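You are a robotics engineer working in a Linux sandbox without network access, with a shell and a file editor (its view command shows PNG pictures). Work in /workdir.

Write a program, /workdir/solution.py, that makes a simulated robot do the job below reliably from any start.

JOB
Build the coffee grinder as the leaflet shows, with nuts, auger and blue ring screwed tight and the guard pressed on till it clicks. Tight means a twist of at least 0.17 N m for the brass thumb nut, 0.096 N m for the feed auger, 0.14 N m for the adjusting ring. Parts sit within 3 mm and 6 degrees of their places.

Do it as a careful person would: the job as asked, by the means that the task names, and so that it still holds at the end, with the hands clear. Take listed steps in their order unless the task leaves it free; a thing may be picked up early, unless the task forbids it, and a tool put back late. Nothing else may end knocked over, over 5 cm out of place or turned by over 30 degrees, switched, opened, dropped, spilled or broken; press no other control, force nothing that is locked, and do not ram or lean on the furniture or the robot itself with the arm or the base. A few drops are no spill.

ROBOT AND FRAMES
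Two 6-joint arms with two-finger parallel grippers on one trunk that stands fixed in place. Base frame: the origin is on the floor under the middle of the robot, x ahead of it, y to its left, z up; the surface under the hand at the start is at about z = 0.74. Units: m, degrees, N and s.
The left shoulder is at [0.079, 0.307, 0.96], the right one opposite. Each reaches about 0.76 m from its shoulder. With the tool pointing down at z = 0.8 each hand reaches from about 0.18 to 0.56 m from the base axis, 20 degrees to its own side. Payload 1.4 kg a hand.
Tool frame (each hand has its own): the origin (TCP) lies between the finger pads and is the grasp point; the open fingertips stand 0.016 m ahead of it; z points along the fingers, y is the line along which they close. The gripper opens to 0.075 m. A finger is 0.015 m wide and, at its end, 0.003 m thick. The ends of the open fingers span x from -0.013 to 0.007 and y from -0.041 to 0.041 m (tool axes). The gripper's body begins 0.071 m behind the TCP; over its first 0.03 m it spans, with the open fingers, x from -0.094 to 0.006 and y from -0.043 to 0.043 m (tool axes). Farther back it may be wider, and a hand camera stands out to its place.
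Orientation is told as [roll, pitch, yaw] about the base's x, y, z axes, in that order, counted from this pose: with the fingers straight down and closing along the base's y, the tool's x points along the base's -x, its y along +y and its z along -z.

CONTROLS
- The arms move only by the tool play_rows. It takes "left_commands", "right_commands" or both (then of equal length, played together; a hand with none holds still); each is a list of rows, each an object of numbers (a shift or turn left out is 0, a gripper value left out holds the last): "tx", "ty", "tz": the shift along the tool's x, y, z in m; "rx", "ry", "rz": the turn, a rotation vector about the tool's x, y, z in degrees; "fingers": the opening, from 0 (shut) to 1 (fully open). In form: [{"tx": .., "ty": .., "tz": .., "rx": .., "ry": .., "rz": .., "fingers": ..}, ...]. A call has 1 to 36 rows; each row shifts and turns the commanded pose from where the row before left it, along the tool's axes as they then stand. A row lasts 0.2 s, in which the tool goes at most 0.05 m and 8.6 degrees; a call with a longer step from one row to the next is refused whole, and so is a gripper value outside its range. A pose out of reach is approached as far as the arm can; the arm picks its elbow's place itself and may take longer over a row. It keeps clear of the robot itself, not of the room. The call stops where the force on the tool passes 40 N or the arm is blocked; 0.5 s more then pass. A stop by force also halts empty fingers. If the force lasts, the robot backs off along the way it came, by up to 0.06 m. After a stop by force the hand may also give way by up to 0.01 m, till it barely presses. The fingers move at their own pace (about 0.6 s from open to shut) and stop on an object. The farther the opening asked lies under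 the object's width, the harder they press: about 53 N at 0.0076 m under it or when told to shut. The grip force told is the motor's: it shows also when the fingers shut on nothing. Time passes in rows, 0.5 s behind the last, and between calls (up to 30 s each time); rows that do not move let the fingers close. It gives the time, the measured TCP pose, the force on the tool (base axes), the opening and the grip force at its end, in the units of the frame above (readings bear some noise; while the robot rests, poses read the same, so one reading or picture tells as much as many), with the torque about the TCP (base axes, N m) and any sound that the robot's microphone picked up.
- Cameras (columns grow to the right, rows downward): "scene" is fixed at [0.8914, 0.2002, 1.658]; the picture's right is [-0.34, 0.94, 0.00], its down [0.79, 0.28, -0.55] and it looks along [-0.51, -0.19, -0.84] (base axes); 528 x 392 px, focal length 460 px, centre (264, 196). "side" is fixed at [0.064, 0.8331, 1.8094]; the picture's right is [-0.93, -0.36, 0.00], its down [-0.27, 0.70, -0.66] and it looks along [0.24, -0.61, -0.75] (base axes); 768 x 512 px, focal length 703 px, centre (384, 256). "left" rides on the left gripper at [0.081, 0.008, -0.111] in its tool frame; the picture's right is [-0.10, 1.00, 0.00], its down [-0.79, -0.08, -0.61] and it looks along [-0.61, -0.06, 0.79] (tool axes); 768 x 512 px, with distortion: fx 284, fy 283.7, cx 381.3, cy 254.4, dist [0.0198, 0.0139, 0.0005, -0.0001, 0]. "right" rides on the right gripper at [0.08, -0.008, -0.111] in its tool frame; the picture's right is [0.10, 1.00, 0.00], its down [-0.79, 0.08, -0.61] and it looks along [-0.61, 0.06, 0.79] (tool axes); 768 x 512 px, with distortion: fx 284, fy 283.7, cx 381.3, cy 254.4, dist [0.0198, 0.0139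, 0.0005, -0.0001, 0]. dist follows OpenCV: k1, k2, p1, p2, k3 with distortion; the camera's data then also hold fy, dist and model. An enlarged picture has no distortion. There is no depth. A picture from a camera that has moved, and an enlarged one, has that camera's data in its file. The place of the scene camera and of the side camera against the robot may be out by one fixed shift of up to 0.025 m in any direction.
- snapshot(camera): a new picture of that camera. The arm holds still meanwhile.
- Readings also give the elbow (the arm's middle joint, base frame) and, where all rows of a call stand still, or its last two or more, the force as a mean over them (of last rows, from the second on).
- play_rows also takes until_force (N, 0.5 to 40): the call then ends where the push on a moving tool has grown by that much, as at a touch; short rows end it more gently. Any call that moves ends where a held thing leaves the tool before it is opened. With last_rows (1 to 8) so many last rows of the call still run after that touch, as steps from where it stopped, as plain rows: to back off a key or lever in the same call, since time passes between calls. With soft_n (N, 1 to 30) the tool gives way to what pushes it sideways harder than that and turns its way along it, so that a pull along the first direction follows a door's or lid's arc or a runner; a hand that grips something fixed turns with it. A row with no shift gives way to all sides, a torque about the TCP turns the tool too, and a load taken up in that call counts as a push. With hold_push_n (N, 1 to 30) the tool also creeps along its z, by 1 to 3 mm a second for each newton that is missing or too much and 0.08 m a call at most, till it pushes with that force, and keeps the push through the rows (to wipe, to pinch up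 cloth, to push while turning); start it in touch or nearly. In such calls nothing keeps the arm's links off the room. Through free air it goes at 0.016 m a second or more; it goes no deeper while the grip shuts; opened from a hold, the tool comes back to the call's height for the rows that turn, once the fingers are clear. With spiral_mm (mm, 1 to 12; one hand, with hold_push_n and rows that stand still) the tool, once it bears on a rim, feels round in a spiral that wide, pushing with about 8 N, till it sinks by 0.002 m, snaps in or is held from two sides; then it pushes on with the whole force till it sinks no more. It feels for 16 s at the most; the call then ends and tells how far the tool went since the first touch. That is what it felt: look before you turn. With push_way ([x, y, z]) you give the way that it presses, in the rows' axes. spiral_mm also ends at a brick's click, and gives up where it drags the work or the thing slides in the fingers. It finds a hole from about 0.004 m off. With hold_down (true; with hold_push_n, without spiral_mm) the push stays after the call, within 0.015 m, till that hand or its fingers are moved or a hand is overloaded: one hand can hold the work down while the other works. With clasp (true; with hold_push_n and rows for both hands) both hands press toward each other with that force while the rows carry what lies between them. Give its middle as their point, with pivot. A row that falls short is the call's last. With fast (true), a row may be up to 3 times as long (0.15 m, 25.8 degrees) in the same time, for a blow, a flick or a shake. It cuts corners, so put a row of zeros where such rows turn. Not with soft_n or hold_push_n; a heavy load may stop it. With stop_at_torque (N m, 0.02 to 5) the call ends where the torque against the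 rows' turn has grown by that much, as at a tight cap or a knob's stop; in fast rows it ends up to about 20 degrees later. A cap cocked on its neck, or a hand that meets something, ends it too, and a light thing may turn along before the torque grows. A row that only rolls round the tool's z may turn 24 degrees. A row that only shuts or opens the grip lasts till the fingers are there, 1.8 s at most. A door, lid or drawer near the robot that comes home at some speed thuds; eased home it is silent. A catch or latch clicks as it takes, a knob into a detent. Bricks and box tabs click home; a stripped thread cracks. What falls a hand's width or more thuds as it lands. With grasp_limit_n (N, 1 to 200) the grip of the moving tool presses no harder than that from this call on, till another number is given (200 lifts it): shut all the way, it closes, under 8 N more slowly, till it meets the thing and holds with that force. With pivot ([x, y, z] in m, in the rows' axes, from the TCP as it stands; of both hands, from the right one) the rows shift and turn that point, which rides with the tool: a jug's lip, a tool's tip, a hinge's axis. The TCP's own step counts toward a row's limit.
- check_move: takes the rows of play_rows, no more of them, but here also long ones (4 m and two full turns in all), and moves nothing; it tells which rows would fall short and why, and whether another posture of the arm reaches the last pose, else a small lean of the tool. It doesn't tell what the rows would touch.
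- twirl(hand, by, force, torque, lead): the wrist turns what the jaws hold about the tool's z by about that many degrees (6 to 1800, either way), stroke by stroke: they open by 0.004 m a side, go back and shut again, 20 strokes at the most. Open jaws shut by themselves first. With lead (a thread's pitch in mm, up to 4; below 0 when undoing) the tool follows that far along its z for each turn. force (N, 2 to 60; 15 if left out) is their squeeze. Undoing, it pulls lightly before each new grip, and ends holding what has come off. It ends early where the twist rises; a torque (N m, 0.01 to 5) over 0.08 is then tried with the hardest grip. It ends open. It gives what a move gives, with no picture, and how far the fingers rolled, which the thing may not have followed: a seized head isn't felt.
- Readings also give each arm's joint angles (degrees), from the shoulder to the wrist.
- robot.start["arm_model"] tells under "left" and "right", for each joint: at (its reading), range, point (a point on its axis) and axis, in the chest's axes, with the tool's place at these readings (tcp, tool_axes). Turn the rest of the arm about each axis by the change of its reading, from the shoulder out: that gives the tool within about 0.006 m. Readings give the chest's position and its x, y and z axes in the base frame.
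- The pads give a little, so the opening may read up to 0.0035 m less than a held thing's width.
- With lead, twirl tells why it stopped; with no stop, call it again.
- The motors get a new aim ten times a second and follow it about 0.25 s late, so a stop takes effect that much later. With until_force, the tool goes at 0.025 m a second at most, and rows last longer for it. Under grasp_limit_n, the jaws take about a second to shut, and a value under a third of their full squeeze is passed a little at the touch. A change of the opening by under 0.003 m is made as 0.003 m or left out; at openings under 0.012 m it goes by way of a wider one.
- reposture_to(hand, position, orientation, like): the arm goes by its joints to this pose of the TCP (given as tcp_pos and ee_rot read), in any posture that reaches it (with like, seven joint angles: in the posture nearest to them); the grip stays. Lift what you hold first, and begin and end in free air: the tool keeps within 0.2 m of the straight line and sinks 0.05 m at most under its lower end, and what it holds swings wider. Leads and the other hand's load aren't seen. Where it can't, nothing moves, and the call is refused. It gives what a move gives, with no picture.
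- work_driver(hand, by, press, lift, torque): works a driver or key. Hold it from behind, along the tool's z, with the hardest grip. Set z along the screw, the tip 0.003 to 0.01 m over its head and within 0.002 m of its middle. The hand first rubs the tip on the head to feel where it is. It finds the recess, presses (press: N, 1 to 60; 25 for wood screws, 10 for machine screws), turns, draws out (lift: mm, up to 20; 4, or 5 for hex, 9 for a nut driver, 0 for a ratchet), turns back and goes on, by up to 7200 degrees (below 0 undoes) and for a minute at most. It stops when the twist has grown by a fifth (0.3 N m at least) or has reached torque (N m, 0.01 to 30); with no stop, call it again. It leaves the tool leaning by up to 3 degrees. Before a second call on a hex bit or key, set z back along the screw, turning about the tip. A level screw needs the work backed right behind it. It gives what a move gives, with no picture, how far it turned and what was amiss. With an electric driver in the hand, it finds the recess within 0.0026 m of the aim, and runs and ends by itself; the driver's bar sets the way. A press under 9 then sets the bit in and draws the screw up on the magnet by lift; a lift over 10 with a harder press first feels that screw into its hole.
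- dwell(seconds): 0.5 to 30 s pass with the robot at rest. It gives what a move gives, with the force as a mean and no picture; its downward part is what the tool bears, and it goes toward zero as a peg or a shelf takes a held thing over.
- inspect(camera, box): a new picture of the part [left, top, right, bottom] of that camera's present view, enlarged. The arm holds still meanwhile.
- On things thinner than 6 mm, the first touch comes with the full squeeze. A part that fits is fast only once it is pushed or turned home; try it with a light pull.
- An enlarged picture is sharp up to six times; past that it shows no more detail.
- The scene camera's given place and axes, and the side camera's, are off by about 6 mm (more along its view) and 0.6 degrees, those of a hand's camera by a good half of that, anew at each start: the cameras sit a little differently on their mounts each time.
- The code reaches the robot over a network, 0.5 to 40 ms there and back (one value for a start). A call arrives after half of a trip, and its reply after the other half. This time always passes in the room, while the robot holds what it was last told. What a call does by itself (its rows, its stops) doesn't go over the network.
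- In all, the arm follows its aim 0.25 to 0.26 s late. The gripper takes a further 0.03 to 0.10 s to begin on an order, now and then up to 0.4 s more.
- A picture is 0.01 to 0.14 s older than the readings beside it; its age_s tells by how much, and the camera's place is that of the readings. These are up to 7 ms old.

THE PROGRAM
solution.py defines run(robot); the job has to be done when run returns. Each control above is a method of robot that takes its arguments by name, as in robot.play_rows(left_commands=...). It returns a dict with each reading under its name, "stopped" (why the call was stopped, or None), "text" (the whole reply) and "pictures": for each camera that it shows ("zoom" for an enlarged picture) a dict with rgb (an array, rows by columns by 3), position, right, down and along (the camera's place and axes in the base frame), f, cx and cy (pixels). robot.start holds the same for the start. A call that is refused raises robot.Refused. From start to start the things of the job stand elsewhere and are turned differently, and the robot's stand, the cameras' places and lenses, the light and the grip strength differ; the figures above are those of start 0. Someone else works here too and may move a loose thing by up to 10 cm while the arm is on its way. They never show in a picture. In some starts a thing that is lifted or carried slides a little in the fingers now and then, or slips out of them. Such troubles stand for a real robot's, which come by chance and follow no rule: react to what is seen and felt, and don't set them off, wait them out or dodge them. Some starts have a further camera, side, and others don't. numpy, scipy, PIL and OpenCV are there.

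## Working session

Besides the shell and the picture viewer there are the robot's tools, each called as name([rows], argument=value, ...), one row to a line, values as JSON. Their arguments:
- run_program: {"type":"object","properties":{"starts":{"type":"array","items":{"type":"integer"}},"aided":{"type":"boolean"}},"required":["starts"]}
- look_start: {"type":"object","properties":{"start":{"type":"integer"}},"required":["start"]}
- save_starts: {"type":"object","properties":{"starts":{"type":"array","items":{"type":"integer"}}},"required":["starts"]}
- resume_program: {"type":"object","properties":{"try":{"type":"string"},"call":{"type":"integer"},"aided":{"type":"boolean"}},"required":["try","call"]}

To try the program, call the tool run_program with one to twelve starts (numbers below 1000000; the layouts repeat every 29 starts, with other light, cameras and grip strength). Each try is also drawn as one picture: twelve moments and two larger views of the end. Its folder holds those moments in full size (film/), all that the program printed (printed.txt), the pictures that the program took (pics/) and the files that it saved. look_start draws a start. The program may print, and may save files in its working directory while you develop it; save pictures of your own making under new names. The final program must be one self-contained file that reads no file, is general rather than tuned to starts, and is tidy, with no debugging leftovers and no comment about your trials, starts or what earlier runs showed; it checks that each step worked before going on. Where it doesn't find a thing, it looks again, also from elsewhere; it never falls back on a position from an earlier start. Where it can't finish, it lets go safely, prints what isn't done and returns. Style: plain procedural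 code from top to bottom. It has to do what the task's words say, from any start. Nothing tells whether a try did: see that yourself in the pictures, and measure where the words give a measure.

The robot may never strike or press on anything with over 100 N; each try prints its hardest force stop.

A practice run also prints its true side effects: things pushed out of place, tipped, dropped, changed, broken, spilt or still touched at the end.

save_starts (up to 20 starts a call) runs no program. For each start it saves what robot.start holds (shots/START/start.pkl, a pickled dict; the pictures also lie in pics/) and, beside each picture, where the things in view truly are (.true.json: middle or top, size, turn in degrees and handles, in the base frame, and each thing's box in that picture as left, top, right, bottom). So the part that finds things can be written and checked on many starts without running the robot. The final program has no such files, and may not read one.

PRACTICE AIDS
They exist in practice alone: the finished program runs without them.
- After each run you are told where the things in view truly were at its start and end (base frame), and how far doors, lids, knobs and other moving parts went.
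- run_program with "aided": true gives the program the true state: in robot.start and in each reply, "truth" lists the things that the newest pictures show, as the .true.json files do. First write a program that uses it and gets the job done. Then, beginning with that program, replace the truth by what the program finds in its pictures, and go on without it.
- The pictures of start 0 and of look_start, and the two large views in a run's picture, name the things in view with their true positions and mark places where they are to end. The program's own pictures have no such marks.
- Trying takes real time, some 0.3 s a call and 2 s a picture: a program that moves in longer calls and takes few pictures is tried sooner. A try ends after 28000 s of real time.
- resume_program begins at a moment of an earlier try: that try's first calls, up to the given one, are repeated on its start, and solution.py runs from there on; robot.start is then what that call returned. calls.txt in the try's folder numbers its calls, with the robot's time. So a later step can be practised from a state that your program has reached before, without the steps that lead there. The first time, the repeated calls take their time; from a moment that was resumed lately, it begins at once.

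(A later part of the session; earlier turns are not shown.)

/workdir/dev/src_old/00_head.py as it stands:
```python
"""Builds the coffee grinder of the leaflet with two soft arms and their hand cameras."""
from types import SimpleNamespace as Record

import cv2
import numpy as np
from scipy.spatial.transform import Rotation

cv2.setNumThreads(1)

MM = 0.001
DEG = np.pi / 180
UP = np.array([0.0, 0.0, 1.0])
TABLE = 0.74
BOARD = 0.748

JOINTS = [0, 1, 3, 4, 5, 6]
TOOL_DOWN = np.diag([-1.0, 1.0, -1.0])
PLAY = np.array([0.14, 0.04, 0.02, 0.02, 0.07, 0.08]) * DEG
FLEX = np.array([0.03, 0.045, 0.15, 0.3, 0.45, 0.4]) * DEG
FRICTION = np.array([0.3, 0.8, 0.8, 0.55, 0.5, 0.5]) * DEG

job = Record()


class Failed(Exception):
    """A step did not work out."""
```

```bash
cd /workdir; cat src/00_head.py src/10_geom.py src/20_arm.py src/25_move.py src/30_cam.py
```

```text
"""Builds the coffee grinder of the leaflet with two soft arms and their hand cameras."""
import cv2
import numpy as np
from scipy.spatial.transform import Rotation

cv2.setNumThreads(1)

MM = 0.001
DEG = np.pi / 180
UP = np.array([0.0, 0.0, 1.0])
TABLE = 0.74
BOARD = 0.748

JOINTS = [0, 1, 3, 4, 5, 6]
SQUARE = np.array([0, 0, 90, 90, 90, 0]) * DEG
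TOOL_DOWN = np.diag([-1.0, 1.0, -1.0])
OPEN = 75 * MM
TIP = 15.5 * MM

# Per joint: the gears' play, the sag per metre of lever, how far a move ends behind its aim, the least move that
# breaks the friction, how much a move scatters, and the stiffness (N m per radian).
PLAY = np.array([0.14, 0.04, 0.02, 0.02, 0.07, 0.08]) * DEG
FLEX = np.array([0, 2.3, 0, 8.5, 11.5, 15]) * DEG
LAG = np.array([0.28, 0.85, 0.55, 0.45, 0.4, 0.45]) * DEG
LEAST = np.array([0.15, 0.45, 0.45, 0.35, 0.3, 0.3]) * DEG
SCATTER = np.array([0.08, 0.2, 0.25, 0.22, 0.12, 0.15]) * DEG
STIFFNESS = np.array([90, 90, 90, 25, 12, 12])

# How far a fit may take a thing: shifts along x, y, z and turns about them.
LYING_FLAT = (8 * MM, 8 * MM, 4 * MM, 0.7 * DEG, 0.7 * DEG, 10 * DEG)
LYING_ANYHOW = (6 * MM, 6 * MM, 4 * MM, 15 * DEG, 15 * DEG, 15 * DEG)


class Record:
    def __init__(self, **fields):
        vars(self).update(fields)


class Failed(Exception):
    """A step did not work out."""


def altered(record, **fields):
    return Record(**{**vars(record), **fields})


job = Record()


# ---------------------------------------------------------------- geometry

def norm(v):
    return float(np.sqrt(np.dot(v, v)))


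def flat_length(v):
    return np.sqrt(dot(v[..., :2], v[..., :2]))


def unit(v):
    v = np.asarray(v, float)
    return v / np.maximum(np.sqrt(dot(v, v)), 1e-12)[..., None]


def dot(a, b):
    return np.einsum("...i,...i->...", a, b)


def cross(a, b):
    a, b = np.asarray(a), np.asarray(b)
    return a[..., [1, 2, 0]] * b[..., [2, 0, 1]] - a[..., [2, 0, 1]] * b[..., [1, 2, 0]]


def turn(vector):
    return cv2.Rodrigues(np.asarray(vector, float))[0]


def turn_vector(matrix):
    return Rotation.from_matrix(matrix).as_rotvec()


def wrap(angle, period=2 * np.pi):
    return (angle + period / 2) % period - period / 2


def angle_between(a, b):
    return float(np.arctan2(norm(cross(a, b)), np.dot(a, b)))


def heading(v):
    return float(np.arctan2(v[1], v[0]))


def level(angle):
    return np.array([np.cos(angle), np.sin(angle), 0.0])


def slant(pose):
    return angle_between(pose[:3, 2], UP)


def frame(rotation=None, origin=(0, 0, 0)):
    pose = np.eye(4)
    pose[:3, 3] = origin
    if rotation is not None:
        pose[:3, :3] = rotation
    return pose


def inverse(pose):
    return frame(pose[:3, :3].T, -pose[:3, :3].T @ pose[:3, 3])


def carried(pose, points):
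    return np.asarray(points) @ pose[:3, :3].T + pose[:3, 3]


def shifted(pose, shift):
    return frame(pose[:3, :3], pose[:3, 3] + shift)


def turned(pose, vector, centre):
    rotation = turn(vector)
    return frame(rotation @ pose[:3, :3], centre + rotation @ (pose[:3, 3] - centre))


def swing(a, b):
    """The shortest turn that takes direction a to direction b."""
    return unit(cross(a, b)) * angle_between(a, b)


def between(a, b, share):
    rotation = a[:3, :3] @ turn(share * turn_vector(a[:3, :3].T @ b[:3, :3]))
    return frame(rotation, a[:3, 3] + share * (b[:3, 3] - a[:3, 3]))


def tool_pose(position, yaw, lean=0.0, roll=0.0):
    """Fingers down, the camera looking along yaw; lean tips the fingers that way."""
    return frame(turn(UP * yaw) @ turn([0, -lean, 0]) @ turn([roll, 0, 0]) @ TOOL_DOWN, position)


# ---------------------------------------------------------------- the arms' kinematics

def make_arm(name, start):
    model = start["arm_model"][name]
    chest = np.array([0.0, 0.0, round(start["chest position"][2], 2)])
    axes = Rotation.from_matrix(np.array(model["tool_axes"]).T).as_matrix()
    arm = Record(name=name, side=1 if name == "left" else -1, at=np.radians(model["at"])[JOINTS],
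                 range=np.radians(model["range"])[JOINTS], points=np.array(model["point"])[JOINTS] + chest,
                 axes=unit(np.array(model["axis"])[JOINTS]), tool=frame(axes, model["tcp"] + chest),
                 stand=np.eye(4), offset=np.zeros(6), play=np.zeros(6), lag=LAG.copy(), bias=np.zeros(6), held=None)
    arm.told_mount = inverse(arm.tool) @ told_camera(start["pictures"][name])
    arm.mount = arm.told_mount.copy()
    arm.joints, arm.aim = arm.at.copy(), arm.at.copy()
    tool, arm.square, _ = chain(arm, SQUARE)
    arm.wrist = carried(inverse(tool), [*arm.square[5, :2], arm.square[4, 2]])
    return arm


def told_camera(picture):
    axes = np.stack([picture["right"], picture["down"], picture["along"]], 1)
    return frame(Rotation.from_matrix(axes).as_matrix(), picture["position"])


def chain(arm, joints):
    """The tool's pose, and each joint's point and axis."""
    rotation, shift = arm.stand[:3, :3], arm.stand[:3, 3]
    points, axes = np.empty((6, 3)), np.empty((6, 3))
    for k in range(6):
        points[k], axes[k] = rotation @ arm.points[k] + shift, rotation @ arm.axes[k]
        rotation = rotation @ turn(arm.axes[k] * (joints[k] - arm.at[k]))
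        shift = points[k] - rotation @ arm.points[k]
    return frame(rotation, shift) @ arm.tool, points, axes


def jacobian(point, points, axes):
    return np.vstack([cross(axes, point - points).T, axes.T])


def pose_error(goal, pose):
    rotation = cv2.Rodrigues(goal[:3, :3] @ pose[:3, :3].T)[0][:, 0]
    return np.concatenate([goal[:3, 3] - pose[:3, 3], rotation])


def postures(arm, goals):
    """The true joint angles for tool poses, and how far they lie within the arm's range (below 0: out of reach)."""
    goals, (foot, shoulder, elbow, cuff, wrist, _) = inverse(arm.stand) @ goals, arm.square
    x, z = goals[..., :3, 0], goals[..., :3, 2]
    centre = goals[..., :3, :3] @ arm.wrist + goals[..., :3, 3] - foot
    out = unit(centre * [1, 1, 0])
    across = cross(UP, out)
    roll = np.arcsin(np.clip(dot(z, across), -1, 1))
    pitch = np.arctan2(-dot(z, out), -z[..., 2])
    back = -out * np.cos(pitch)[..., None] + UP * np.sin(pitch)[..., None]
    spin = np.arctan2(dot(cross(back, x), z), dot(back, x))
    ahead = dot(centre, out) + (cuff - wrist)[2] * np.sin(pitch) - (shoulder - foot)[0]
    above = centre[..., 2] + (cuff - wrist)[2] * np.cos(pitch) - (shoulder - foot)[2]
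    upper, fore = norm(elbow - shoulder), norm(cuff - elbow)
    bend = np.arccos(np.clip((ahead ** 2 + above ** 2 - upper ** 2 - fore ** 2) / (2 * upper * fore), -1, 1))
    second = np.arctan2(ahead, above) - np.arctan2(fore * np.sin(bend), upper + fore * np.cos(bend))
    third = bend + np.arctan2((cuff - elbow)[2], (cuff - elbow)[0])
    joints = np.stack([-arm.side * np.arctan2(out[..., 1], out[..., 0]), second, third,
                       wrap(pitch + np.pi - second - third), np.pi / 2 + arm.side * roll, -arm.side * spin], -1)
    room = np.minimum(joints - np.maximum(arm.offset, 0) - arm.range[:, 0],
                      arm.range[:, 1] - joints + np.minimum(arm.offset, 0)).min(-1)
    return joints, np.minimum(np.minimum(room, bend - 15 * DEG), 60 * DEG - np.abs(roll)) - 3 * DEG


def track_joints(arm, told, angles, turn_noise):
    """Merges the read pose and the read joint angles, and follows the play in the gears."""
    pose, points, axes = chain(arm, angles)
    weight = 1 / np.array([0.1 * MM] * 3 + [turn_noise] * 3 + [0.05 * DEG] * 6)
    slope = np.vstack([jacobian(pose[:3, 3], points, axes), np.eye(6)]) * weight[:, None]
    error = np.concatenate([pose_error(arm.stand @ told, pose), np.zeros(6)]) * weight
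    joints = angles + np.linalg.lstsq(slope, error, rcond=None)[0]
    arm.play = np.clip(arm.play + joints - arm.joints, -PLAY, PLAY)
    arm.joints = joints


def sag(arm, joints):
    """How far the links bend under their weight."""
    pose, points, axes = chain(arm, joints)
    centres = np.array([points[3]] * 3 + [carried(pose, [-0.035, 0, -0.12])] * 3)
    return -FLEX * cross(axes, centres - points)[:, 2]


def true_joints(arm):
    return arm.joints - arm.play + arm.offset + sag(arm, arm.joints)


def motor_joints(arm, joints):
    return joints - arm.offset - sag(arm, joints - arm.offset)


def hand_pose(arm):
    return chain(arm, true_joints(arm))[0]


def bearing(arm, point):
    return heading(point - arm.square[0])


def span(arm, point):
    return norm((point - arm.square[0])[:2])


# ---------------------------------------------------------------- moving

def take_readings(reply):
    for arm in job.arms:
        axes = Rotation.from_euler("xyz", reply[arm.name + "_ee_rot"], degrees=True).as_matrix() @ TOOL_DOWN
        angles = np.radians(reply[arm.name + "_joint angles"])[JOINTS]
        track_joints(arm, frame(axes, reply[arm.name + "_tcp_pos"]), angles, 0.04 * DEG)
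        arm.opening = reply[arm.name + "_opening"]
        arm.force = np.array(reply[arm.name + "_wrist_force"])
        arm.torque = np.array(reply[arm.name + "_torque"])
    job.reply = reply


def send(arm, aims, opening=None, pace=1, **options):
    """Plays motor aims as rows."""
    rows, pose = [], chain(arm, arm.aim)[0]
    for aim in aims:
        goal = chain(arm, aim)[0]
        step = inverse(pose) @ goal
        count = int(max(norm(step[:3, 3]) / 0.048, norm(turn_vector(step[:3, :3])) / (8.4 * DEG)) / pace) + 1
        for later in [between(pose, goal, k / count) for k in range(1, count + 1)]:
            step, pose = inverse(pose) @ later, later
            values = np.concatenate([step[:3, 3], turn_vector(step[:3, :3]) / DEG])
            rows.append(dict(zip(("tx", "ty", "tz", "rx", "ry", "rz"), values.tolist())))
    if opening is not None:
        rows[0]["fingers"] = float(np.clip(opening / OPEN, 0, 1))
    if pace > 1:
        options["fast"] = True
    for first in range(0, len(rows), 36):
        reply = job.robot.play_rows(**{arm.name + "_commands": rows[first:first + 36]}, **options)
        take_readings(reply)
        if reply["stopped"] or "out of reach" in reply["text"]:
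            arm.aim = arm.joints.copy()
            raise Failed("the %s arm stopped: %s" % (arm.name, reply["stopped"] or "out of reach"))
    arm.aim = aims[-1].copy()


def set_fingers(arm, opening, force=200):
    send(arm, [arm.aim], opening, grasp_limit_n=force)


def follow(arm, path, opening=None, push=None, learn=False, pace=1):
    """Moves through true joint angles. Each aim leads by what friction takes, and by what the push (N) needs."""
    now = true_joints(arm)
    path = np.array([now, *path])
    poses = np.array([chain(arm, joints)[0] for joints in path])
    lengths = [max(norm(step[:3]) / 0.03, norm(step[3:]) / (5.5 * DEG), 1e-6) / pace
               for step in map(pose_error, poses[1:], poses[:-1])]
    marks = np.concatenate([[0], np.cumsum(lengths)])
    share = np.linspace(0, 1, int(marks[-1]) + 4)[1:]
    path = np.array([np.interp(share * share * (3 - 2 * share) * marks[-1], marks, column) for column in path.T]).T
    aims, last, way = [], now, np.zeros(6)
    for k, joints in enumerate(path):
        coming = path[min(k + 2, len(path) - 1)] - last
        way = np.where(np.abs(coming) > 0.5 * LEAST, np.sign(coming), way)
        last = np.where(way != 0, joints, last)
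        aim = motor_joints(arm, last) + arm.bias + np.where(way != 0, way * (arm.lag + PLAY), arm.play)
        if push is not None:
            pose, points, axes = chain(arm, joints)
            aim += jacobian(pose[:3, 3], points, axes)[:3].T @ push / STIFFNESS * share[k]
        aims.append(aim)
    send(arm, aims, opening, pace)
    if learn:
        went = true_joints(arm) - now
        way = np.where(way != 0, way, np.sign(went) * (np.abs(went) > 0.7 * LEAST))
        surprise = np.clip(arm.aim - arm.joints - arm.bias - way * arm.lag, -LAG, LAG) * np.abs(way)
        stuck = np.abs(went) < 0.3 * LEAST
        arm.bias = np.clip(arm.bias + np.where(stuck, 0.3 * way * LAG, 0.5 * surprise), -1.2 * LAG, 1.2 * LAG)
        arm.lag = np.clip(arm.lag + 0.08 * way * surprise, 0.6 * LAG, 1.5 * LAG)


def joint_path(arm, poses):
    joints, room = postures(arm, np.array(poses))
    if room.min() < -2.5 * DEG:
        raise Failed("a move is out of the %s arm's reach" % arm.name)
    return joints


def glide(arm, goal, opening=None, push=None, learn=False, pace=1):
    """A straight move."""
    start = hand_pose(arm)
    path = joint_path(arm, [between(start, goal, share) for share in (0.25, 0.5, 0.75, 1)])
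    follow(arm, path, opening, push, learn, pace)


def settle(arm, goal, point, weight, tries=5):
    """Nudges as few joints as will do until the tool stands at goal. The error that counts is weight times the
    shift of point (tool axes) and the turn; it is to get below 1."""
    choices = (np.arange(1, 64)[:, None] >> np.arange(6)) & 1 > 0
    for attempt in range(tries + 1):
        now = true_joints(arm)
        pose, points, axes = chain(arm, now)
        error = weight @ pose_error(goal @ frame(None, point), pose @ frame(None, point))
        if norm(error) < 1 or attempt == tries:
            return norm(error)
        slope, options = weight @ jacobian(carried(pose, point), points, axes), []
        for moving in choices:
            step = np.zeros(6)
            some = slope[:, moving]
            step[moving] = np.linalg.solve(some.T @ some + np.eye(moving.sum()) / (4 * DEG) ** 2, some.T @ error)
            step = np.sign(step) * np.maximum(np.abs(step), LEAST)
            options.append((norm(error - slope @ step) ** 2 + ((slope * SCATTER * moving) ** 2).sum(), step))
        follow(arm, [now + min(options, key=lambda option: option[0])[1]], learn=True)


def tolerance(level_mm, height_mm, tilt, spin):
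    return np.diag(1 / np.array([level_mm * MM, level_mm * MM, height_mm * MM, tilt * DEG, tilt * DEG, spin * DEG]))


# ---------------------------------------------------------------- pictures

def make_view(arm, picture):
    track_joints(arm, told_camera(picture) @ inverse(arm.told_mount), arm.joints, 0.015 * DEG)
    hand = hand_pose(arm)
    return Record(arm=arm, rgb=picture["rgb"], f=picture["f"], fy=picture.get("fy", picture["f"]),
                  cx=picture["cx"], cy=picture["cy"], dist=np.array(picture.get("dist", np.zeros(5)), float),
                  joints=arm.joints - arm.play, hand=hand, pose=hand @ arm.mount, opening=arm.opening)


def camera_rays(view, pixels):
    lens = np.array([[view.f, 0, view.cx], [0, view.fy, view.cy], [0, 0, 1]])
    flat = cv2.undistortPoints(np.array(pixels, float).reshape(-1, 1, 2), lens, view.dist)[:, 0]
    return np.hstack([flat, np.ones((len(flat), 1))])


def pixels_of(view, points):
    x, y, depth = view.pose[:3, :3].T @ (np.reshape(points, (-1, 3)) - view.pose[:3, 3]).T
    depth = np.maximum(depth, 1e-3)
    x, y = x / depth, y / depth
    if view.dist.any():
        k1, k2, p1, p2 = view.dist[:4]
        r = np.minimum(x * x + y * y, 4.0)
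        gain = 1 + r * (k1 + r * k2)
        x, y = x * gain + 2 * p1 * x * y + p2 * (r + 2 * x * x), y * gain + p1 * (r + 2 * y * y) + 2 * p2 * x * y
    return np.stack([view.cx + view.f * x, view.cy + view.fy * y], -1).reshape(*np.shape(points)[:-1], 2)


def look(arm):
    return make_view(arm, job.robot.snapshot(camera=arm.name)["pictures"][arm.name])


def look_at(arm, points, border=12):
    """An enlarged picture that holds the given points."""
    pixels = pixels_of(altered(arm.lens, pose=hand_pose(arm) @ arm.mount), points)
    low, high = pixels.min(0) - border, pixels.max(0) + border
    half = np.array([1.5, 1.0]) * np.clip(np.max((high - low) / [3.0, 2.0]), 43, 255)
    middle = np.clip((low + high) / 2, half, [768, 512] - half)
    box = np.rint(np.concatenate([middle - half, middle + half])).astype(int).tolist()
    return make_view(arm, job.robot.inspect(camera=arm.name, box=box)["pictures"]["zoom"])


def hand_shadow(view, part):
    """The pixels of a picture, or of a part of it, that the view's own gripper covers."""
    finger = np.array([(6, 0, 16), (6, 2, 16), (-6, 0, 16), (-6, 2, 16), (6.5, 7, -12), (-32, 0, -12), (7, 0, -12),
                       (7, 29, -60), (-85, 3, -55), (-85, 29, -55), (7, 3, -60)]) * MM + [0, view.opening / 2, 0]
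    body = np.array([(x, y, z) for x in (-94, 9) for y in (-52, 0, 52) for z in (-52, -85)]) * MM
    mask = np.zeros(part.rgb.shape[:2], np.uint8)
    for points in (finger[:7], finger[4:], finger[:7] * [1, -1, 1], finger[4:] * [1, -1, 1], body):
        cv2.fillConvexPoly(mask, cv2.convexHull(np.int32(pixels_of(part, carried(view.hand, points)))), 1)
    return mask
```

```bash
cd /workdir; cat src/32_solid.py src/34_fit.py src/36_parts.py src/40_calib.py
```

```text
# ---------------------------------------------------------------- solids and their edges (sizes in mm)

def tube(radius, bore, low, high, top=None, at=(0, 0, 0), spin=0, lying=False, edges="tbis"):
    """edges names those worth looking for: top, bottom, inner top, under side of the bore, sides."""
    axes = turn(UP * spin * DEG) @ turn([0, 90 * DEG * lying, 0])
    return Record(pose=frame(axes, turn(UP * spin * DEG) @ at * MM), shape="round", radius=radius * MM,
                  top=(top or radius) * MM, bore=bore * MM, low=low * MM, high=high * MM, edges=edges)


def block(x, y, z, spin=0, edges="tbs"):
    box = np.array([x, y, z], float) * MM
    half = (box[:, 1] - box[:, 0]) / 2
    return Record(pose=frame(turn(UP * spin * DEG)) @ frame(None, box.mean(1)), shape="box", half=half,
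                  low=-half[2], high=half[2], edges=edges)


def wire(a, b):
    a, b = np.array(a) * MM, np.array(b) * MM
    return Record(pose=frame(turn(swing(UP, b - a)), a), shape="round", radius=1e-6, top=1e-6, bore=0, low=0,
                  high=norm(b - a), edges="s")


def gripper(pose, opening):
    return Record(pose=pose, shape="gripper", opening=float(opening))


def gripper_gap(x, y, z, opening):
    back, side = TIP - z, np.abs(y) - opening / 2
    thick = 2 * MM + 0.17 * back + 0.28 * np.maximum(back - 28 * MM, 0)
    finger = np.max([-back, back - 75 * MM, -side, side - thick, x - 6.5 * MM, -0.73 * (x + 6 * MM + 0.93 * back)], 0)
    body = np.max([z + 55 * MM, x - 7 * MM, -94 * MM - x, np.abs(y) - 48 * MM], 0)
    camera = np.sqrt((x - 87 * MM) ** 2 + y * y + (z + 120 * MM) ** 2) - 32 * MM
    return np.minimum(np.minimum(finger, body), camera)


def gripper_corners(opening):
    side = opening / MM / 2
    half = [(6.5, side + 2, 15.5), (-6, side + 2, 15.5), (-32, side + 7, -12), (-71, side + 27, -55),
            (7, side + 27, -55), (-94, 48, -55), (-94, 48, -100), (100, 22, -95), (118, 15, -115), (72, 22, -90)]
    return np.concatenate([half, np.array(half) * [1, -1, 1]]) * MM


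def placed(solids, pose):
    return [altered(solid, pose=pose @ solid.pose) for solid in solids]


def clearance(solids, points):
    """About how far the points lie outside the solids."""
    rows = np.ones((4, np.size(points) // 3), np.float32)
    rows[:3] = np.reshape(points, (-1, 3)).T
    gap = np.full(rows.shape[1], np.inf, np.float32)
    for solid in solids:
        x, y, z = np.float32(inverse(solid.pose)[:3]) @ rows
        if solid.shape == "gripper":
            gap = np.minimum(gap, gripper_gap(x, y, z, solid.opening))
            continue
        if solid.shape == "round":
            out, radius = np.sqrt(x * x + y * y), solid.radius
            if solid.top != radius:
                radius = radius + (solid.top - radius) * np.clip((z - solid.low) / (solid.high - solid.low), 0, 1)
            beside = np.maximum(out - radius, solid.bore - out) if solid.bore else out - radius
        else:
            beside = np.maximum(np.abs(x) - float(solid.half[0]), np.abs(y) - float(solid.half[1]))
        gap = np.minimum(gap, np.maximum(beside, np.maximum(float(solid.low) - z, z - float(solid.high))))
    return gap.reshape(np.shape(points)[:-1])


def stretch(a, b, spacing):
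    a, b = np.array(a, float), np.array(b, float)
    count = max(1, round(norm(b - a) / spacing))
    return np.stack([a + (np.arange(count)[:, None] + 0.5) / count * (b - a), np.tile(unit(b - a), (count, 1))], 1)


def circle(radius, height, spacing):
    angles = np.linspace(0, 2 * np.pi, max(8, round(2 * np.pi * radius / spacing)), endpoint=False)
    cos, sin, zero = np.cos(angles), np.sin(angles), 0 * angles
    return np.array([[radius * cos, radius * sin, zero + height], [-sin, cos, zero]]).transpose(2, 0, 1)


def solid_edges(solid, eye, spacing):
    found = []
    if solid.shape == "round":
        for key, radius, height in (("t", solid.top, solid.high), ("b", solid.radius, solid.low),
                                    ("i", solid.bore, solid.high), ("u", solid.bore, solid.low)):
            if key in solid.edges and radius:
                found.append(circle(radius, height, spacing))
        seen = solid.radius + (solid.top - solid.radius) * (eye[2] - solid.low) / (solid.high - solid.low)
        if "s" in solid.edges and abs(seen) < np.hypot(eye[0], eye[1]):
            for side in (-1, 1):
                way = level(heading(eye) + side * np.arccos(seen / np.hypot(eye[0], eye[1])))
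                found.append(stretch(way * solid.radius + UP * solid.low, way * solid.top + UP * solid.high, spacing))
    else:
        corners = np.array([[1, 1, 1], [-1, 1, 1], [-1, -1, 1], [1, -1, 1]]) * solid.half
        for a, b in zip(corners, np.roll(corners, 1, 0)):
            under = [1, 1, -1]
            for key, ends in (("t", (a, b)), ("b", (a * under, b * under)), ("s", (a, a * under))):
                if key in solid.edges:
                    found.append(stretch(*ends, spacing))
    return np.concatenate(found + [np.zeros((0, 2, 3))])


def skin(solid):
    """Points all over a solid's walls and top."""
    rings, step = [], 3.5 * MM
    for share in np.linspace(0, 1, 2 + int((solid.high - solid.low) / (9 * MM))):
        z = solid.low + share * (solid.high - solid.low)
        if solid.shape == "round":
            radii = [solid.radius + share * (solid.top - solid.radius), solid.bore]
            if share == 1:
                radii += list(np.arange(solid.bore + step, solid.top - step / 2, step))
            rings += [circle(radius, z, step) for radius in radii if radius]
        else:
            corners = np.array([[1, 1, 0], [-1, 1, 0], [-1, -1, 0], [1, -1, 0]]) * solid.half + UP * z
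            rings += [stretch(a, b, step) for a, b in zip(corners, np.roll(corners, 1, 0))]
            if share == 1:
                rings += [stretch((-solid.half[0], y, z), (solid.half[0], y, z), step)
                          for y in np.arange(step - solid.half[1], solid.half[1] - step / 2, step)]
    return np.concatenate(rings)[:, 0]


def outline(solids, eye, spacing, cover=()):
    """Points and directions of the edges that can be seen from eye."""
    found = []
    for solid in solids:
        edges = solid_edges(solid, (eye - solid.pose[:3, 3]) @ solid.pose[:3, :3], spacing) @ solid.pose[:3, :3].T
        edges[:, 0] += solid.pose[:3, 3]
        found.append(edges)
    edges = np.concatenate(found)
    reach = 0.2 if cover else min(0.1, norm(np.ptp(edges[:, 0], axis=0)))
    steps = np.cumsum(0.6 + 12 * np.linspace(0, 1, 44) ** 2) * MM
    rays = edges[:, :1] + unit(eye - edges[:, :1]) * steps[steps < reach, None]
    edges = edges[clearance([*solids, *cover], rays).min(1) > -0.2 * MM]
    return edges[:, 0], edges[:, 1]


# ---------------------------------------------------------------- fitting solids to pictures

def slopes_of(rgb):
    """The products xx, xy and yy of the colours' slopes."""
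    tone = cv2.GaussianBlur(cv2.log(np.maximum(rgb, 0) + np.float32(25)), (0, 0), 0.8)
    gx, gy = cv2.Sobel(tone, -1, 1, 0, scale=0.125), cv2.Sobel(tone, -1, 0, 1, scale=0.125)
    return cv2.merge([cv2.transform(product, np.ones((1, 3))) for product in (gx * gx, gx * gy, gy * gy)])


def patch(view, centre, radius, grain):
    """The part of a picture round centre, at grain metres a pixel, with the slopes of its colours."""
    local = (centre - view.pose[:3, 3]) @ view.pose[:3, :3]
    if local[2] < 0.45 * norm(local):
        return None
    scale, middle = norm(local) / view.f / grain, pixels_of(view, centre)
    half = view.f * radius * norm(local) / local[2] ** 2 + 10 / scale
    low, high = np.int32(np.maximum(middle - half, 0)), np.int32(np.minimum(middle + half, view.rgb.shape[1::-1]))
    if np.any((high - low) * scale < 16):
        return None
    rgb = cv2.resize(view.rgb[low[1]:high[1], low[0]:high[0]], None, fx=scale, fy=scale,
                     interpolation=cv2.INTER_AREA if scale < 1 else cv2.INTER_CUBIC)
    part = Record(pose=view.pose, dist=view.dist, f=view.f * scale, fy=view.fy * scale, rgb=rgb, slopes=slopes_of(rgb),
                  cx=(view.cx - low[0] + 0.5) * scale - 0.5, cy=(view.cy - low[1] + 0.5) * scale - 0.5)
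    free = 1 - hand_shadow(view, part) if view.opening is not None else np.ones(rgb.shape[:2], np.uint8)
    part.free = cv2.erode(free, np.ones((5, 5), np.uint8), borderValue=0)
    return part


def sample(image, pixels):
    return cv2.remap(image, pixels.astype(np.float32), None, cv2.INTER_LINEAR)


def edge_strength(slopes, nx, ny):
    xx, xy, yy = cv2.split(slopes)
    across = np.abs(xx * (nx * nx) + xy * (2 * nx * ny) + yy * (ny * ny))
    return np.maximum(np.sqrt(across) - 0.6 * np.sqrt(np.abs(xx + yy - across)), 0)


def projected_edges(part, points, ways):
    pixels = pixels_of(part, points)
    normals = unit(pixels_of(part, points + ways * 0.1 * MM) - pixels)[:, ::-1] * [1, -1]
    return pixels, normals


def nearest_edges(part, pixels, normals, window):
    """For each pixel: how far along its normal the likeliest edge lies, and how clear that is."""
    steps = np.arange(-np.ceil(2 * window) - 1, np.ceil(2 * window) + 2)
    line = pixels[:, None] + steps[:, None] * normals[:, None]
    strength = edge_strength(sample(part.slopes, line), *np.float32(normals.T[:, :, None]))
    before, here, after = strength[:, :-2], strength[:, 1:-1], strength[:, 2:]
    offset = steps[1:-1] + 0.5 * (after - before) / np.maximum(2 * here - before - after, 1e-6)
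    clear = (here > before) * (here >= after) * here ** 2 / (here ** 2 + 0.02 ** 2)
    best = np.arange(len(line)), np.argmax(clear * here ** 0.25 * np.exp(-0.5 * (offset / window) ** 2), 1)
    return np.where(clear[best] > 0, offset[best], 0), clear[best]


def fit_level(solids, pose, parts, grain, spread, cover=(), slack=0.35 * MM, windows=(3, 2.2, 1.6, 1.2, 1)):
    """Moves the solids onto the edges in the patches. Each patch may be off by a small shift of its own."""
    start, size = pose, 6 + 2 * len(parts)
    cover = placed(cover, inverse(pose))
    lines = [outline(solids, carried(inverse(pose), part.pose[:3, 3]), 4 * grain, cover) for part in parts]
    shifts = np.array([part.shift for part in parts])
    prior = np.concatenate([spread, np.full(size - 6, slack)]) ** -2.0
    for window in windows:
        state = np.concatenate([-pose_error(start, pose), shifts.ravel()])
        normal, pull, scores = np.diag(prior), -prior * state, []
        for k, (part, (points, ways)) in enumerate(zip(parts, lines)):
            levers = points @ pose[:3, :3].T
            points = levers + pose[:3, 3] + part.pose[:3, :2] @ shifts[k]
            pixels, normals = projected_edges(part, points, ways @ pose[:3, :3].T)
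            seen = sample(part.free, pixels[None])[0] > 0 if len(pixels) else []
            if not np.any(seen):
                continue
            offset, clear = nearest_edges(part, pixels[seen], normals[seen], window)
            local = (points[seen] - part.pose[:3, 3]) @ part.pose[:3, :3]
            slope = np.column_stack([normals[seen], -(normals[seen] * local[:, :2]).sum(1) / local[:, 2]])
            slope *= part.f / local[:, 2:]
            way = slope @ part.pose[:3, :3].T
            rows = np.zeros((len(way), size))
            rows[:, :3], rows[:, 3:6], rows[:, 6 + 2 * k:8 + 2 * k] = way, cross(levers[seen], way), slope[:, :2]
            weight = clear / (1 + (offset / window) ** 2) ** 2 / (2 * window) ** 2
            normal += rows.T * weight @ rows
            pull += rows.T @ (weight * offset)
            scores.append(clear * np.exp(-0.5 * offset ** 2))
        step = np.linalg.solve(normal, pull)
        pose, shifts = shifted(turned(pose, step[3:6], pose[:3, 3]), step[:3]), shifts + step[6:].reshape(-1, 2)
    scores = np.concatenate(scores + [np.zeros(4)])
    return Record(pose=pose, score=scores.mean(), count=len(scores), shifts=shifts)


def fit(solids, pose, views, radius, grains, spread=(10 * MM,) * 3 + (20 * DEG,) * 3, cover=(), slack=0.35 * MM):
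    found, shifts = Record(pose=pose, score=0.0, count=0), {}
    for grain in grains:
        parts = {k: patch(view, found.pose[:3, 3], radius, grain * MM) for k, view in enumerate(views)}
        parts = {k: part for k, part in parts.items() if part}
        for k, part in parts.items():
            part.shift = shifts.get(k, np.zeros(2))
        if parts:
            found = fit_level(solids, found.pose, list(parts.values()), grain * MM, spread, cover, slack)
            shifts = found.shifts = dict(zip(parts, found.shifts))
    return found

# ---------------------------------------------------------------- the grinder (sizes in mm, z up from each part's foot)

POSTS = (90, 210, 330)
STUDS = (0, 180)


def kind(name, colour, solids, seats=(), grips=(), entry=0, folds=0, tilts=(), squeeze=20):
    """seats: (radius, angle, height) on the base; grips: (x, y, z, width); entry: how far it slides to its seat;
    folds: in how many turns it fits, 0 for any; tilts: how it may lie; colour: see colour_of."""
    hull = np.concatenate([carried(solid.pose, skin(solid)) for solid in solids])
    height = hull[:, 2].max()
    return Record(name=name, solids=solids, hull=hull, height=height, radius=np.hypot(*hull[:, :2].T).max(),
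                  middle=UP * height / 2, entry=entry * MM, folds=folds, grips=np.array(grips) * MM, tilts=tilts,
                  colour=np.array(colour), outlines={}, squeeze=squeeze,
                  seats=[frame(None, (level(angle * DEG) * radius + UP * z) * MM) for radius, angle, z in seats])


TRAY = kind("board", (0, 0.35, -0.45), [block((-145, 145), (-135, 135), (0, 8), edges="t")], folds=2)

BASE = kind("grinder base", (0, 0, 0), [
    block((-95, 95), (-70, 70), (0, 12)), tube(36, 33, 12, 28, edges="tis"), tube(33, 0, 12, 16, edges=""),
    tube(9, 0, 16, 17, edges="t"), tube(4, 0, 17, 76.8, edges="s"), tube(4, 0, 76.8, 78, top=2.9, edges="t"),
    tube(15, 0, 13.5, 72, at=(0, 52, 27), lying=True, edges="bs"),
    tube(11, 0, -28.5, 13.5, at=(0, 52, 27), lying=True, edges="bs"),
    *[solid for spin in STUDS for solid in (
        tube(8, 0, 12, 28, at=(68, 0, 0), spin=spin, edges="tbs"), block((35, 61), (-2, 2), (12, 26), spin, "t"),
        tube(3, 0, 28, 42.3, at=(68, 0, 0), spin=spin, edges="s"),
        tube(3, 0, 42.3, 43.3, top=2, at=(68, 0, 0), spin=spin, edges="t"))]], grips=[(0, 0, 55, 8)], folds=1)

GEAR = kind("drive gear", (0.2, 0.06, 0.06), [tube(30, 0, 0, 10), tube(10, 4.6, 10, 19, edges="tis")],
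            [(0, 0, 17)], [(0, 0, 16, 20)], 61, tilts=[13])

CHAMBER = kind("grinding chamber", (-1.47, 0.14, 0.03), [
    tube(36, 10, 0, 3.8), tube(29.8, 27.3, 3.8, 25.5, edges="tis"), tube(27.3, 16.5, 3.8, 10.5, edges="i"),
    block((-11, 11), (-54, -28), (9, 21)),
    *[solid for spin in STUDS for solid in (
        block((35, 59), (-8, 8), (0, 3.8), spin, "tb"), tube(11, 3.75, 0, 3.8, at=(68, 0, 0), spin=spin))],
    *[solid for spin in POSTS for solid in (
        block((28, 45), (-7, 7), (21, 25.4), spin), tube(2.5, 0, 25.4, 47.6, at=(38, 0, 0), spin=spin, edges="s"),
        tube(2.5, 0, 47.6, 48.7, top=1.5, at=(38, 0, 0), spin=spin, edges="t"))]],
    [(0, 0, 28)], [(0, 0, 22, 59.6), (0, -44, 17, 22), *[(*level(spin * DEG)[:2] * 38, 37, 5) for spin in POSTS]], 15.3, 1, squeeze=35)

NUT = kind("brass thumb nut", (-0.55, 0.34, -0.7), [tube(12.2, 3.3, 4, 15), tube(7.3, 3.3, 0, 4, edges="bsu")],
           [(68, spin, 31.8) for spin in STUDS], [(0, 0, 10, 24.4)], 11.5, tilts=[20, 48, 90, 180])

WASHER = kind("felt washer", (0.02, 0.15, -0.15), [tube(15, 4.8, 0, 5)], [(0, 0, 33.5)], [(0, 0, 3, 30)], 44.5)

PADDLE = kind("paddle wheel", (-0.32, -0.53, -0.39), [tube(25, 0, 0, 2.6), tube(9, 4.7, 2.6, 8, edges="i")],
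              [(0, 0, 38.5)], [(0, 0, 2, 50)], 39.5)

CONE = kind("cone burr", (-0.4, 0.1, -0.03), [tube(17, 0, 0, 2, edges="b"), tube(17, 4.5, 2, 18, top=10, edges="tisu")],
            [(0, 0, 46.5)], [(0, 0, 5, 34)], 31.5, tilts=[20])

AUGER = kind("feed auger", (0.05, 0.08, 0.01), [tube(9.3, 0, 0, 17.5, edges="bs"), tube(7.6, 0, 17.5, 19.5, edges=""),
                            tube(7.6, 0, 19.5, 21.7, top=5.6, edges="tb")], [(0, 0, 64.5)], [(0, 0, 13, 19)], 13.5, tilts=[90])

SPRING = kind("short spring", (-0.37, 0.16, -0.05), [tube(5, 3.3, 0, 14)], [(38, spin, 53.4) for spin in POSTS], [(0, 0, 8, 10)], 23.3, tilts=[90])

CARRIER = kind("burr carrier", (-0.9, 0.15, 0.01), [
    tube(26, 22, 0, 18), tube(25, 22, 18, 22.4, edges="ti"), tube(22, 18.7, 0, 3, edges="iu"),
    *[solid for spin in POSTS for solid in (
        block((25, 33), (-5, 5), (13.5, 18), spin, "tb"),
        tube(7.5, 3.05, 13.5, 18, at=(38, 0, 0), spin=spin, edges="tbisu"))]],
    [(0, 0, 53.9)], [(0, 0, 17, 52)], 9.3, 3)

BURR = kind("ring burr", (-0.47, 0.24, -0.14), [tube(21.4, 18.5, 0, 24)], [(0, 0, 56.9)], [(0, 0, 18, 42.8)], 19.4)

RING = kind("adjusting ring", (-0.94, -0.31, 0.62), [tube(29.4, 25, 0, 16), tube(25, 18, 9.3, 11, edges="i")],
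            [(0, 0, 71.6)], [(0, 0, 10, 58.8)], 4.7)

GASKET = kind("hopper gasket", (-0.97, 1.0, -0.25), [tube(24.5, 17.8, 0, 10)], [(0, 0, 82.6)], [(0, 0, 8.5, 49)], 5, squeeze=4)

GUARD = kind("finger guard", (-1.45, 0.18, 0), [tube(29, 19.5, 0, 7.5), tube(8, 0, 4, 19.5, edges="ts"),
                              tube(8, 0, 19.5, 23.5, top=4.5, edges="t")], [(0, 0, 88)], [(0, 0, 16, 16)], 5)

LEAFLET = [GEAR, CHAMBER, NUT, WASHER, PADDLE, CONE, AUGER, SPRING, CARRIER, BURR, RING, GASKET, GUARD]

# ---------------------------------------------------------------- finding the arms' true geometry

def finger_outline(opening):
    ends = np.array([[(6, 2.93, 14), (6, 6.81, -8)], [(6, 8.71, -15), (6, 17.08, -35)],
                     [(-8, 0, 13.5), (-32, 1, -12)], [(4, 0.2, 16), (-4, 0.2, 16)],
                     [(5.2, 0.2, 15.6), (5.2, 1.6, 15.6)]]) + [0, opening / MM / 2, -0.5]
    return [wire(*pair * [1, side, 1]) for pair in ends for side in (-1, 1)]


def seat_camera(arm, views):
    """The fingers alone stay sharp in the mean of the pictures; they tell where the camera sits."""
    mean = np.mean([view.rgb for view in views], 0, dtype=np.float32)
    view = altered(arm.lens, rgb=mean, pose=arm.told_mount, opening=None)
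    spread = (6 * MM,) * 3 + (0.02 * DEG,) * 3
    found = fit(finger_outline(0.075), np.eye(4), [view], 0.09, (3, 1.5, 0.8, 0.5, 0.4), spread)
    arm.seat = shifted(arm.told_mount, -found.pose[:3, 3] - arm.told_mount[:3, :2] @ found.shifts[0])
    arm.mount = arm.seat
    for view in views:
        view.pose = view.hand @ arm.mount


def features(view):
    grey = cv2.createCLAHE(1.5, (4, 3)).apply(cv2.cvtColor(view.rgb, cv2.COLOR_RGB2GRAY))
    finder = cv2.SIFT_create(1300, contrastThreshold=0.025, enable_precise_upscale=True)
    keys, traits = finder.detectAndCompute(grey, 1 - cv2.dilate(hand_shadow(view, view), np.ones((25, 25), np.uint8)))
    return unit(camera_rays(view, [key.pt for key in keys])), np.sqrt(traits / traits.sum(1, keepdims=True))


def matched_rays(views):
    """For pairs of pictures, the rays (in camera axes) of the details that both show."""
    found = [features(view) for view in views]
    pairs = []
    for i, (rays_i, traits_i) in enumerate(found):
        for j, (rays_j, traits_j) in enumerate(found[:i]):
            alike = traits_i @ traits_j.T
            best, rows = alike.argmax(1), np.arange(len(alike))
            first = alike[rows, best]
            mutual = alike.argmax(0)[best] == rows
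            alike[rows, best] = 0
            good = mutual & (1 - first < 0.6 * (1 - alike.max(1)))
            if good.sum() >= 8:
                pairs.append((i, j, rays_i[good], rays_j[best[good]]))
    return pairs


def calibrate(views, pairs, marks=()):
    """Finds the joints' zero errors, the cameras' tilts and the arms' stands that make the pictures agree.
    A mark is a point of known height and the rays on which it was seen."""
    stand = [0.5 * MM, 0.5 * MM, 6 * MM, 0.7 * DEG, 0.9 * DEG, 0] if marks else [0] * 6
    own, first = [2 * DEG, DEG, DEG, 4 * DEG, 4 * DEG, 4 * DEG, 0.3 * DEG, 0.3 * DEG, 0.3 * DEG, *stand], 30 + 6 * len(views)
    spread = np.array(own * 2 + [0.04 * DEG] * 6 * len(views) + [20 * MM, 20 * MM, 0.4 * MM] * len(marks)) + 1e-7
    state = np.zeros(len(spread))
    state[:6], state[15:21] = [arm.offset for arm in job.arms]
    bent = [view.joints + sag(view.arm, view.joints) for view in views]
    for slack in (30, 30, 20, 12, 8, 5, 3, 2, 1.5, 1, 0.7, 0.7, 0.5, 0.5, 0.5)[5 if marks else 0:]:
        slopes, columns = [], []
        for arm, values in zip(job.arms, state[:30].reshape(2, 15)):
            arm.offset, arm.mount = values[:6], frame(turn(values[6:9])) @ arm.seat
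            arm.stand = shifted(turned(np.eye(4), values[12:], arm.square[0]), values[9:12])
        for k, view in enumerate(views):
            arm, own = view.arm, np.arange(6) + 30 + 6 * k
            view.hand, points, axes = chain(arm, bent[k] + arm.offset + state[own])
            view.pose = view.hand @ arm.mount
            eye = view.pose[:3, 3]
            slopes.append(np.hstack([jacobian(eye, points, axes), jacobian(eye, view.hand[:3, 3], view.hand[:3, :3].T),
                                     np.eye(6, 3), jacobian(eye, arm.square[0], np.eye(3)), jacobian(eye, points, axes)]))
            columns.append(np.concatenate([np.arange(15) + 15 * (arm is job.arms[1]), own]))
        terms, agree = [], 0
        for i, j, rays_i, rays_j in pairs:
            a, b = rays_i @ views[i].pose[:3, :3].T, rays_j @ views[j].pose[:3, :3].T
            gap = views[j].pose[:3, 3] - views[i].pose[:3, 3]
            across, side_a, side_b = cross(a, b), cross(b, gap), cross(gap, a)
            scale = views[i].f / slack / np.sqrt(dot(side_a, side_a) + dot(side_b, side_b))
            error = across @ gap * scale
            ahead = (dot(side_a, across) < 0) & (dot(side_b, across) > 0)
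            slope = np.hstack([np.hstack([-across, cross(a, side_a)]) @ slopes[i],
                               np.hstack([across, cross(b, side_b)]) @ slopes[j]]) * scale[:, None]
            terms.append((np.concatenate([columns[i], columns[j]]), slope, error,
                          ahead / (1 + error ** 2) ** 2 * min(1.0, 60 / len(error))))
            agree += np.sum(ahead & (np.abs(error) < 2))
        for k, (point, sightings) in enumerate(marks):
            own = np.arange(3) + first + 3 * k
            for i, ray in sightings:
                ray = views[i].pose[:3, :3] @ ray
                across = turn(swing(UP, -ray))[:, :2].T / (0.4 * MM * slack)
                lever = point + state[own] - views[i].pose[:3, 3]
                slope = np.hstack([across, np.hstack([-across, cross(across, lever)]) @ slopes[i]])
                error = across @ lever
                terms.append((np.concatenate([own, columns[i]]), slope, error, 1 / (1 + error ** 2 / 9)))
        normal, pull = np.diag(spread ** -2.0), -state / spread ** 2
        for used, slope, error, weight in terms:
            np.add.at(normal, (used[:, None], used), slope.T * weight @ slope)
            np.add.at(pull, used, -slope.T @ (weight * error))
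        state = state + np.linalg.solve(normal, pull)
    return agree
```

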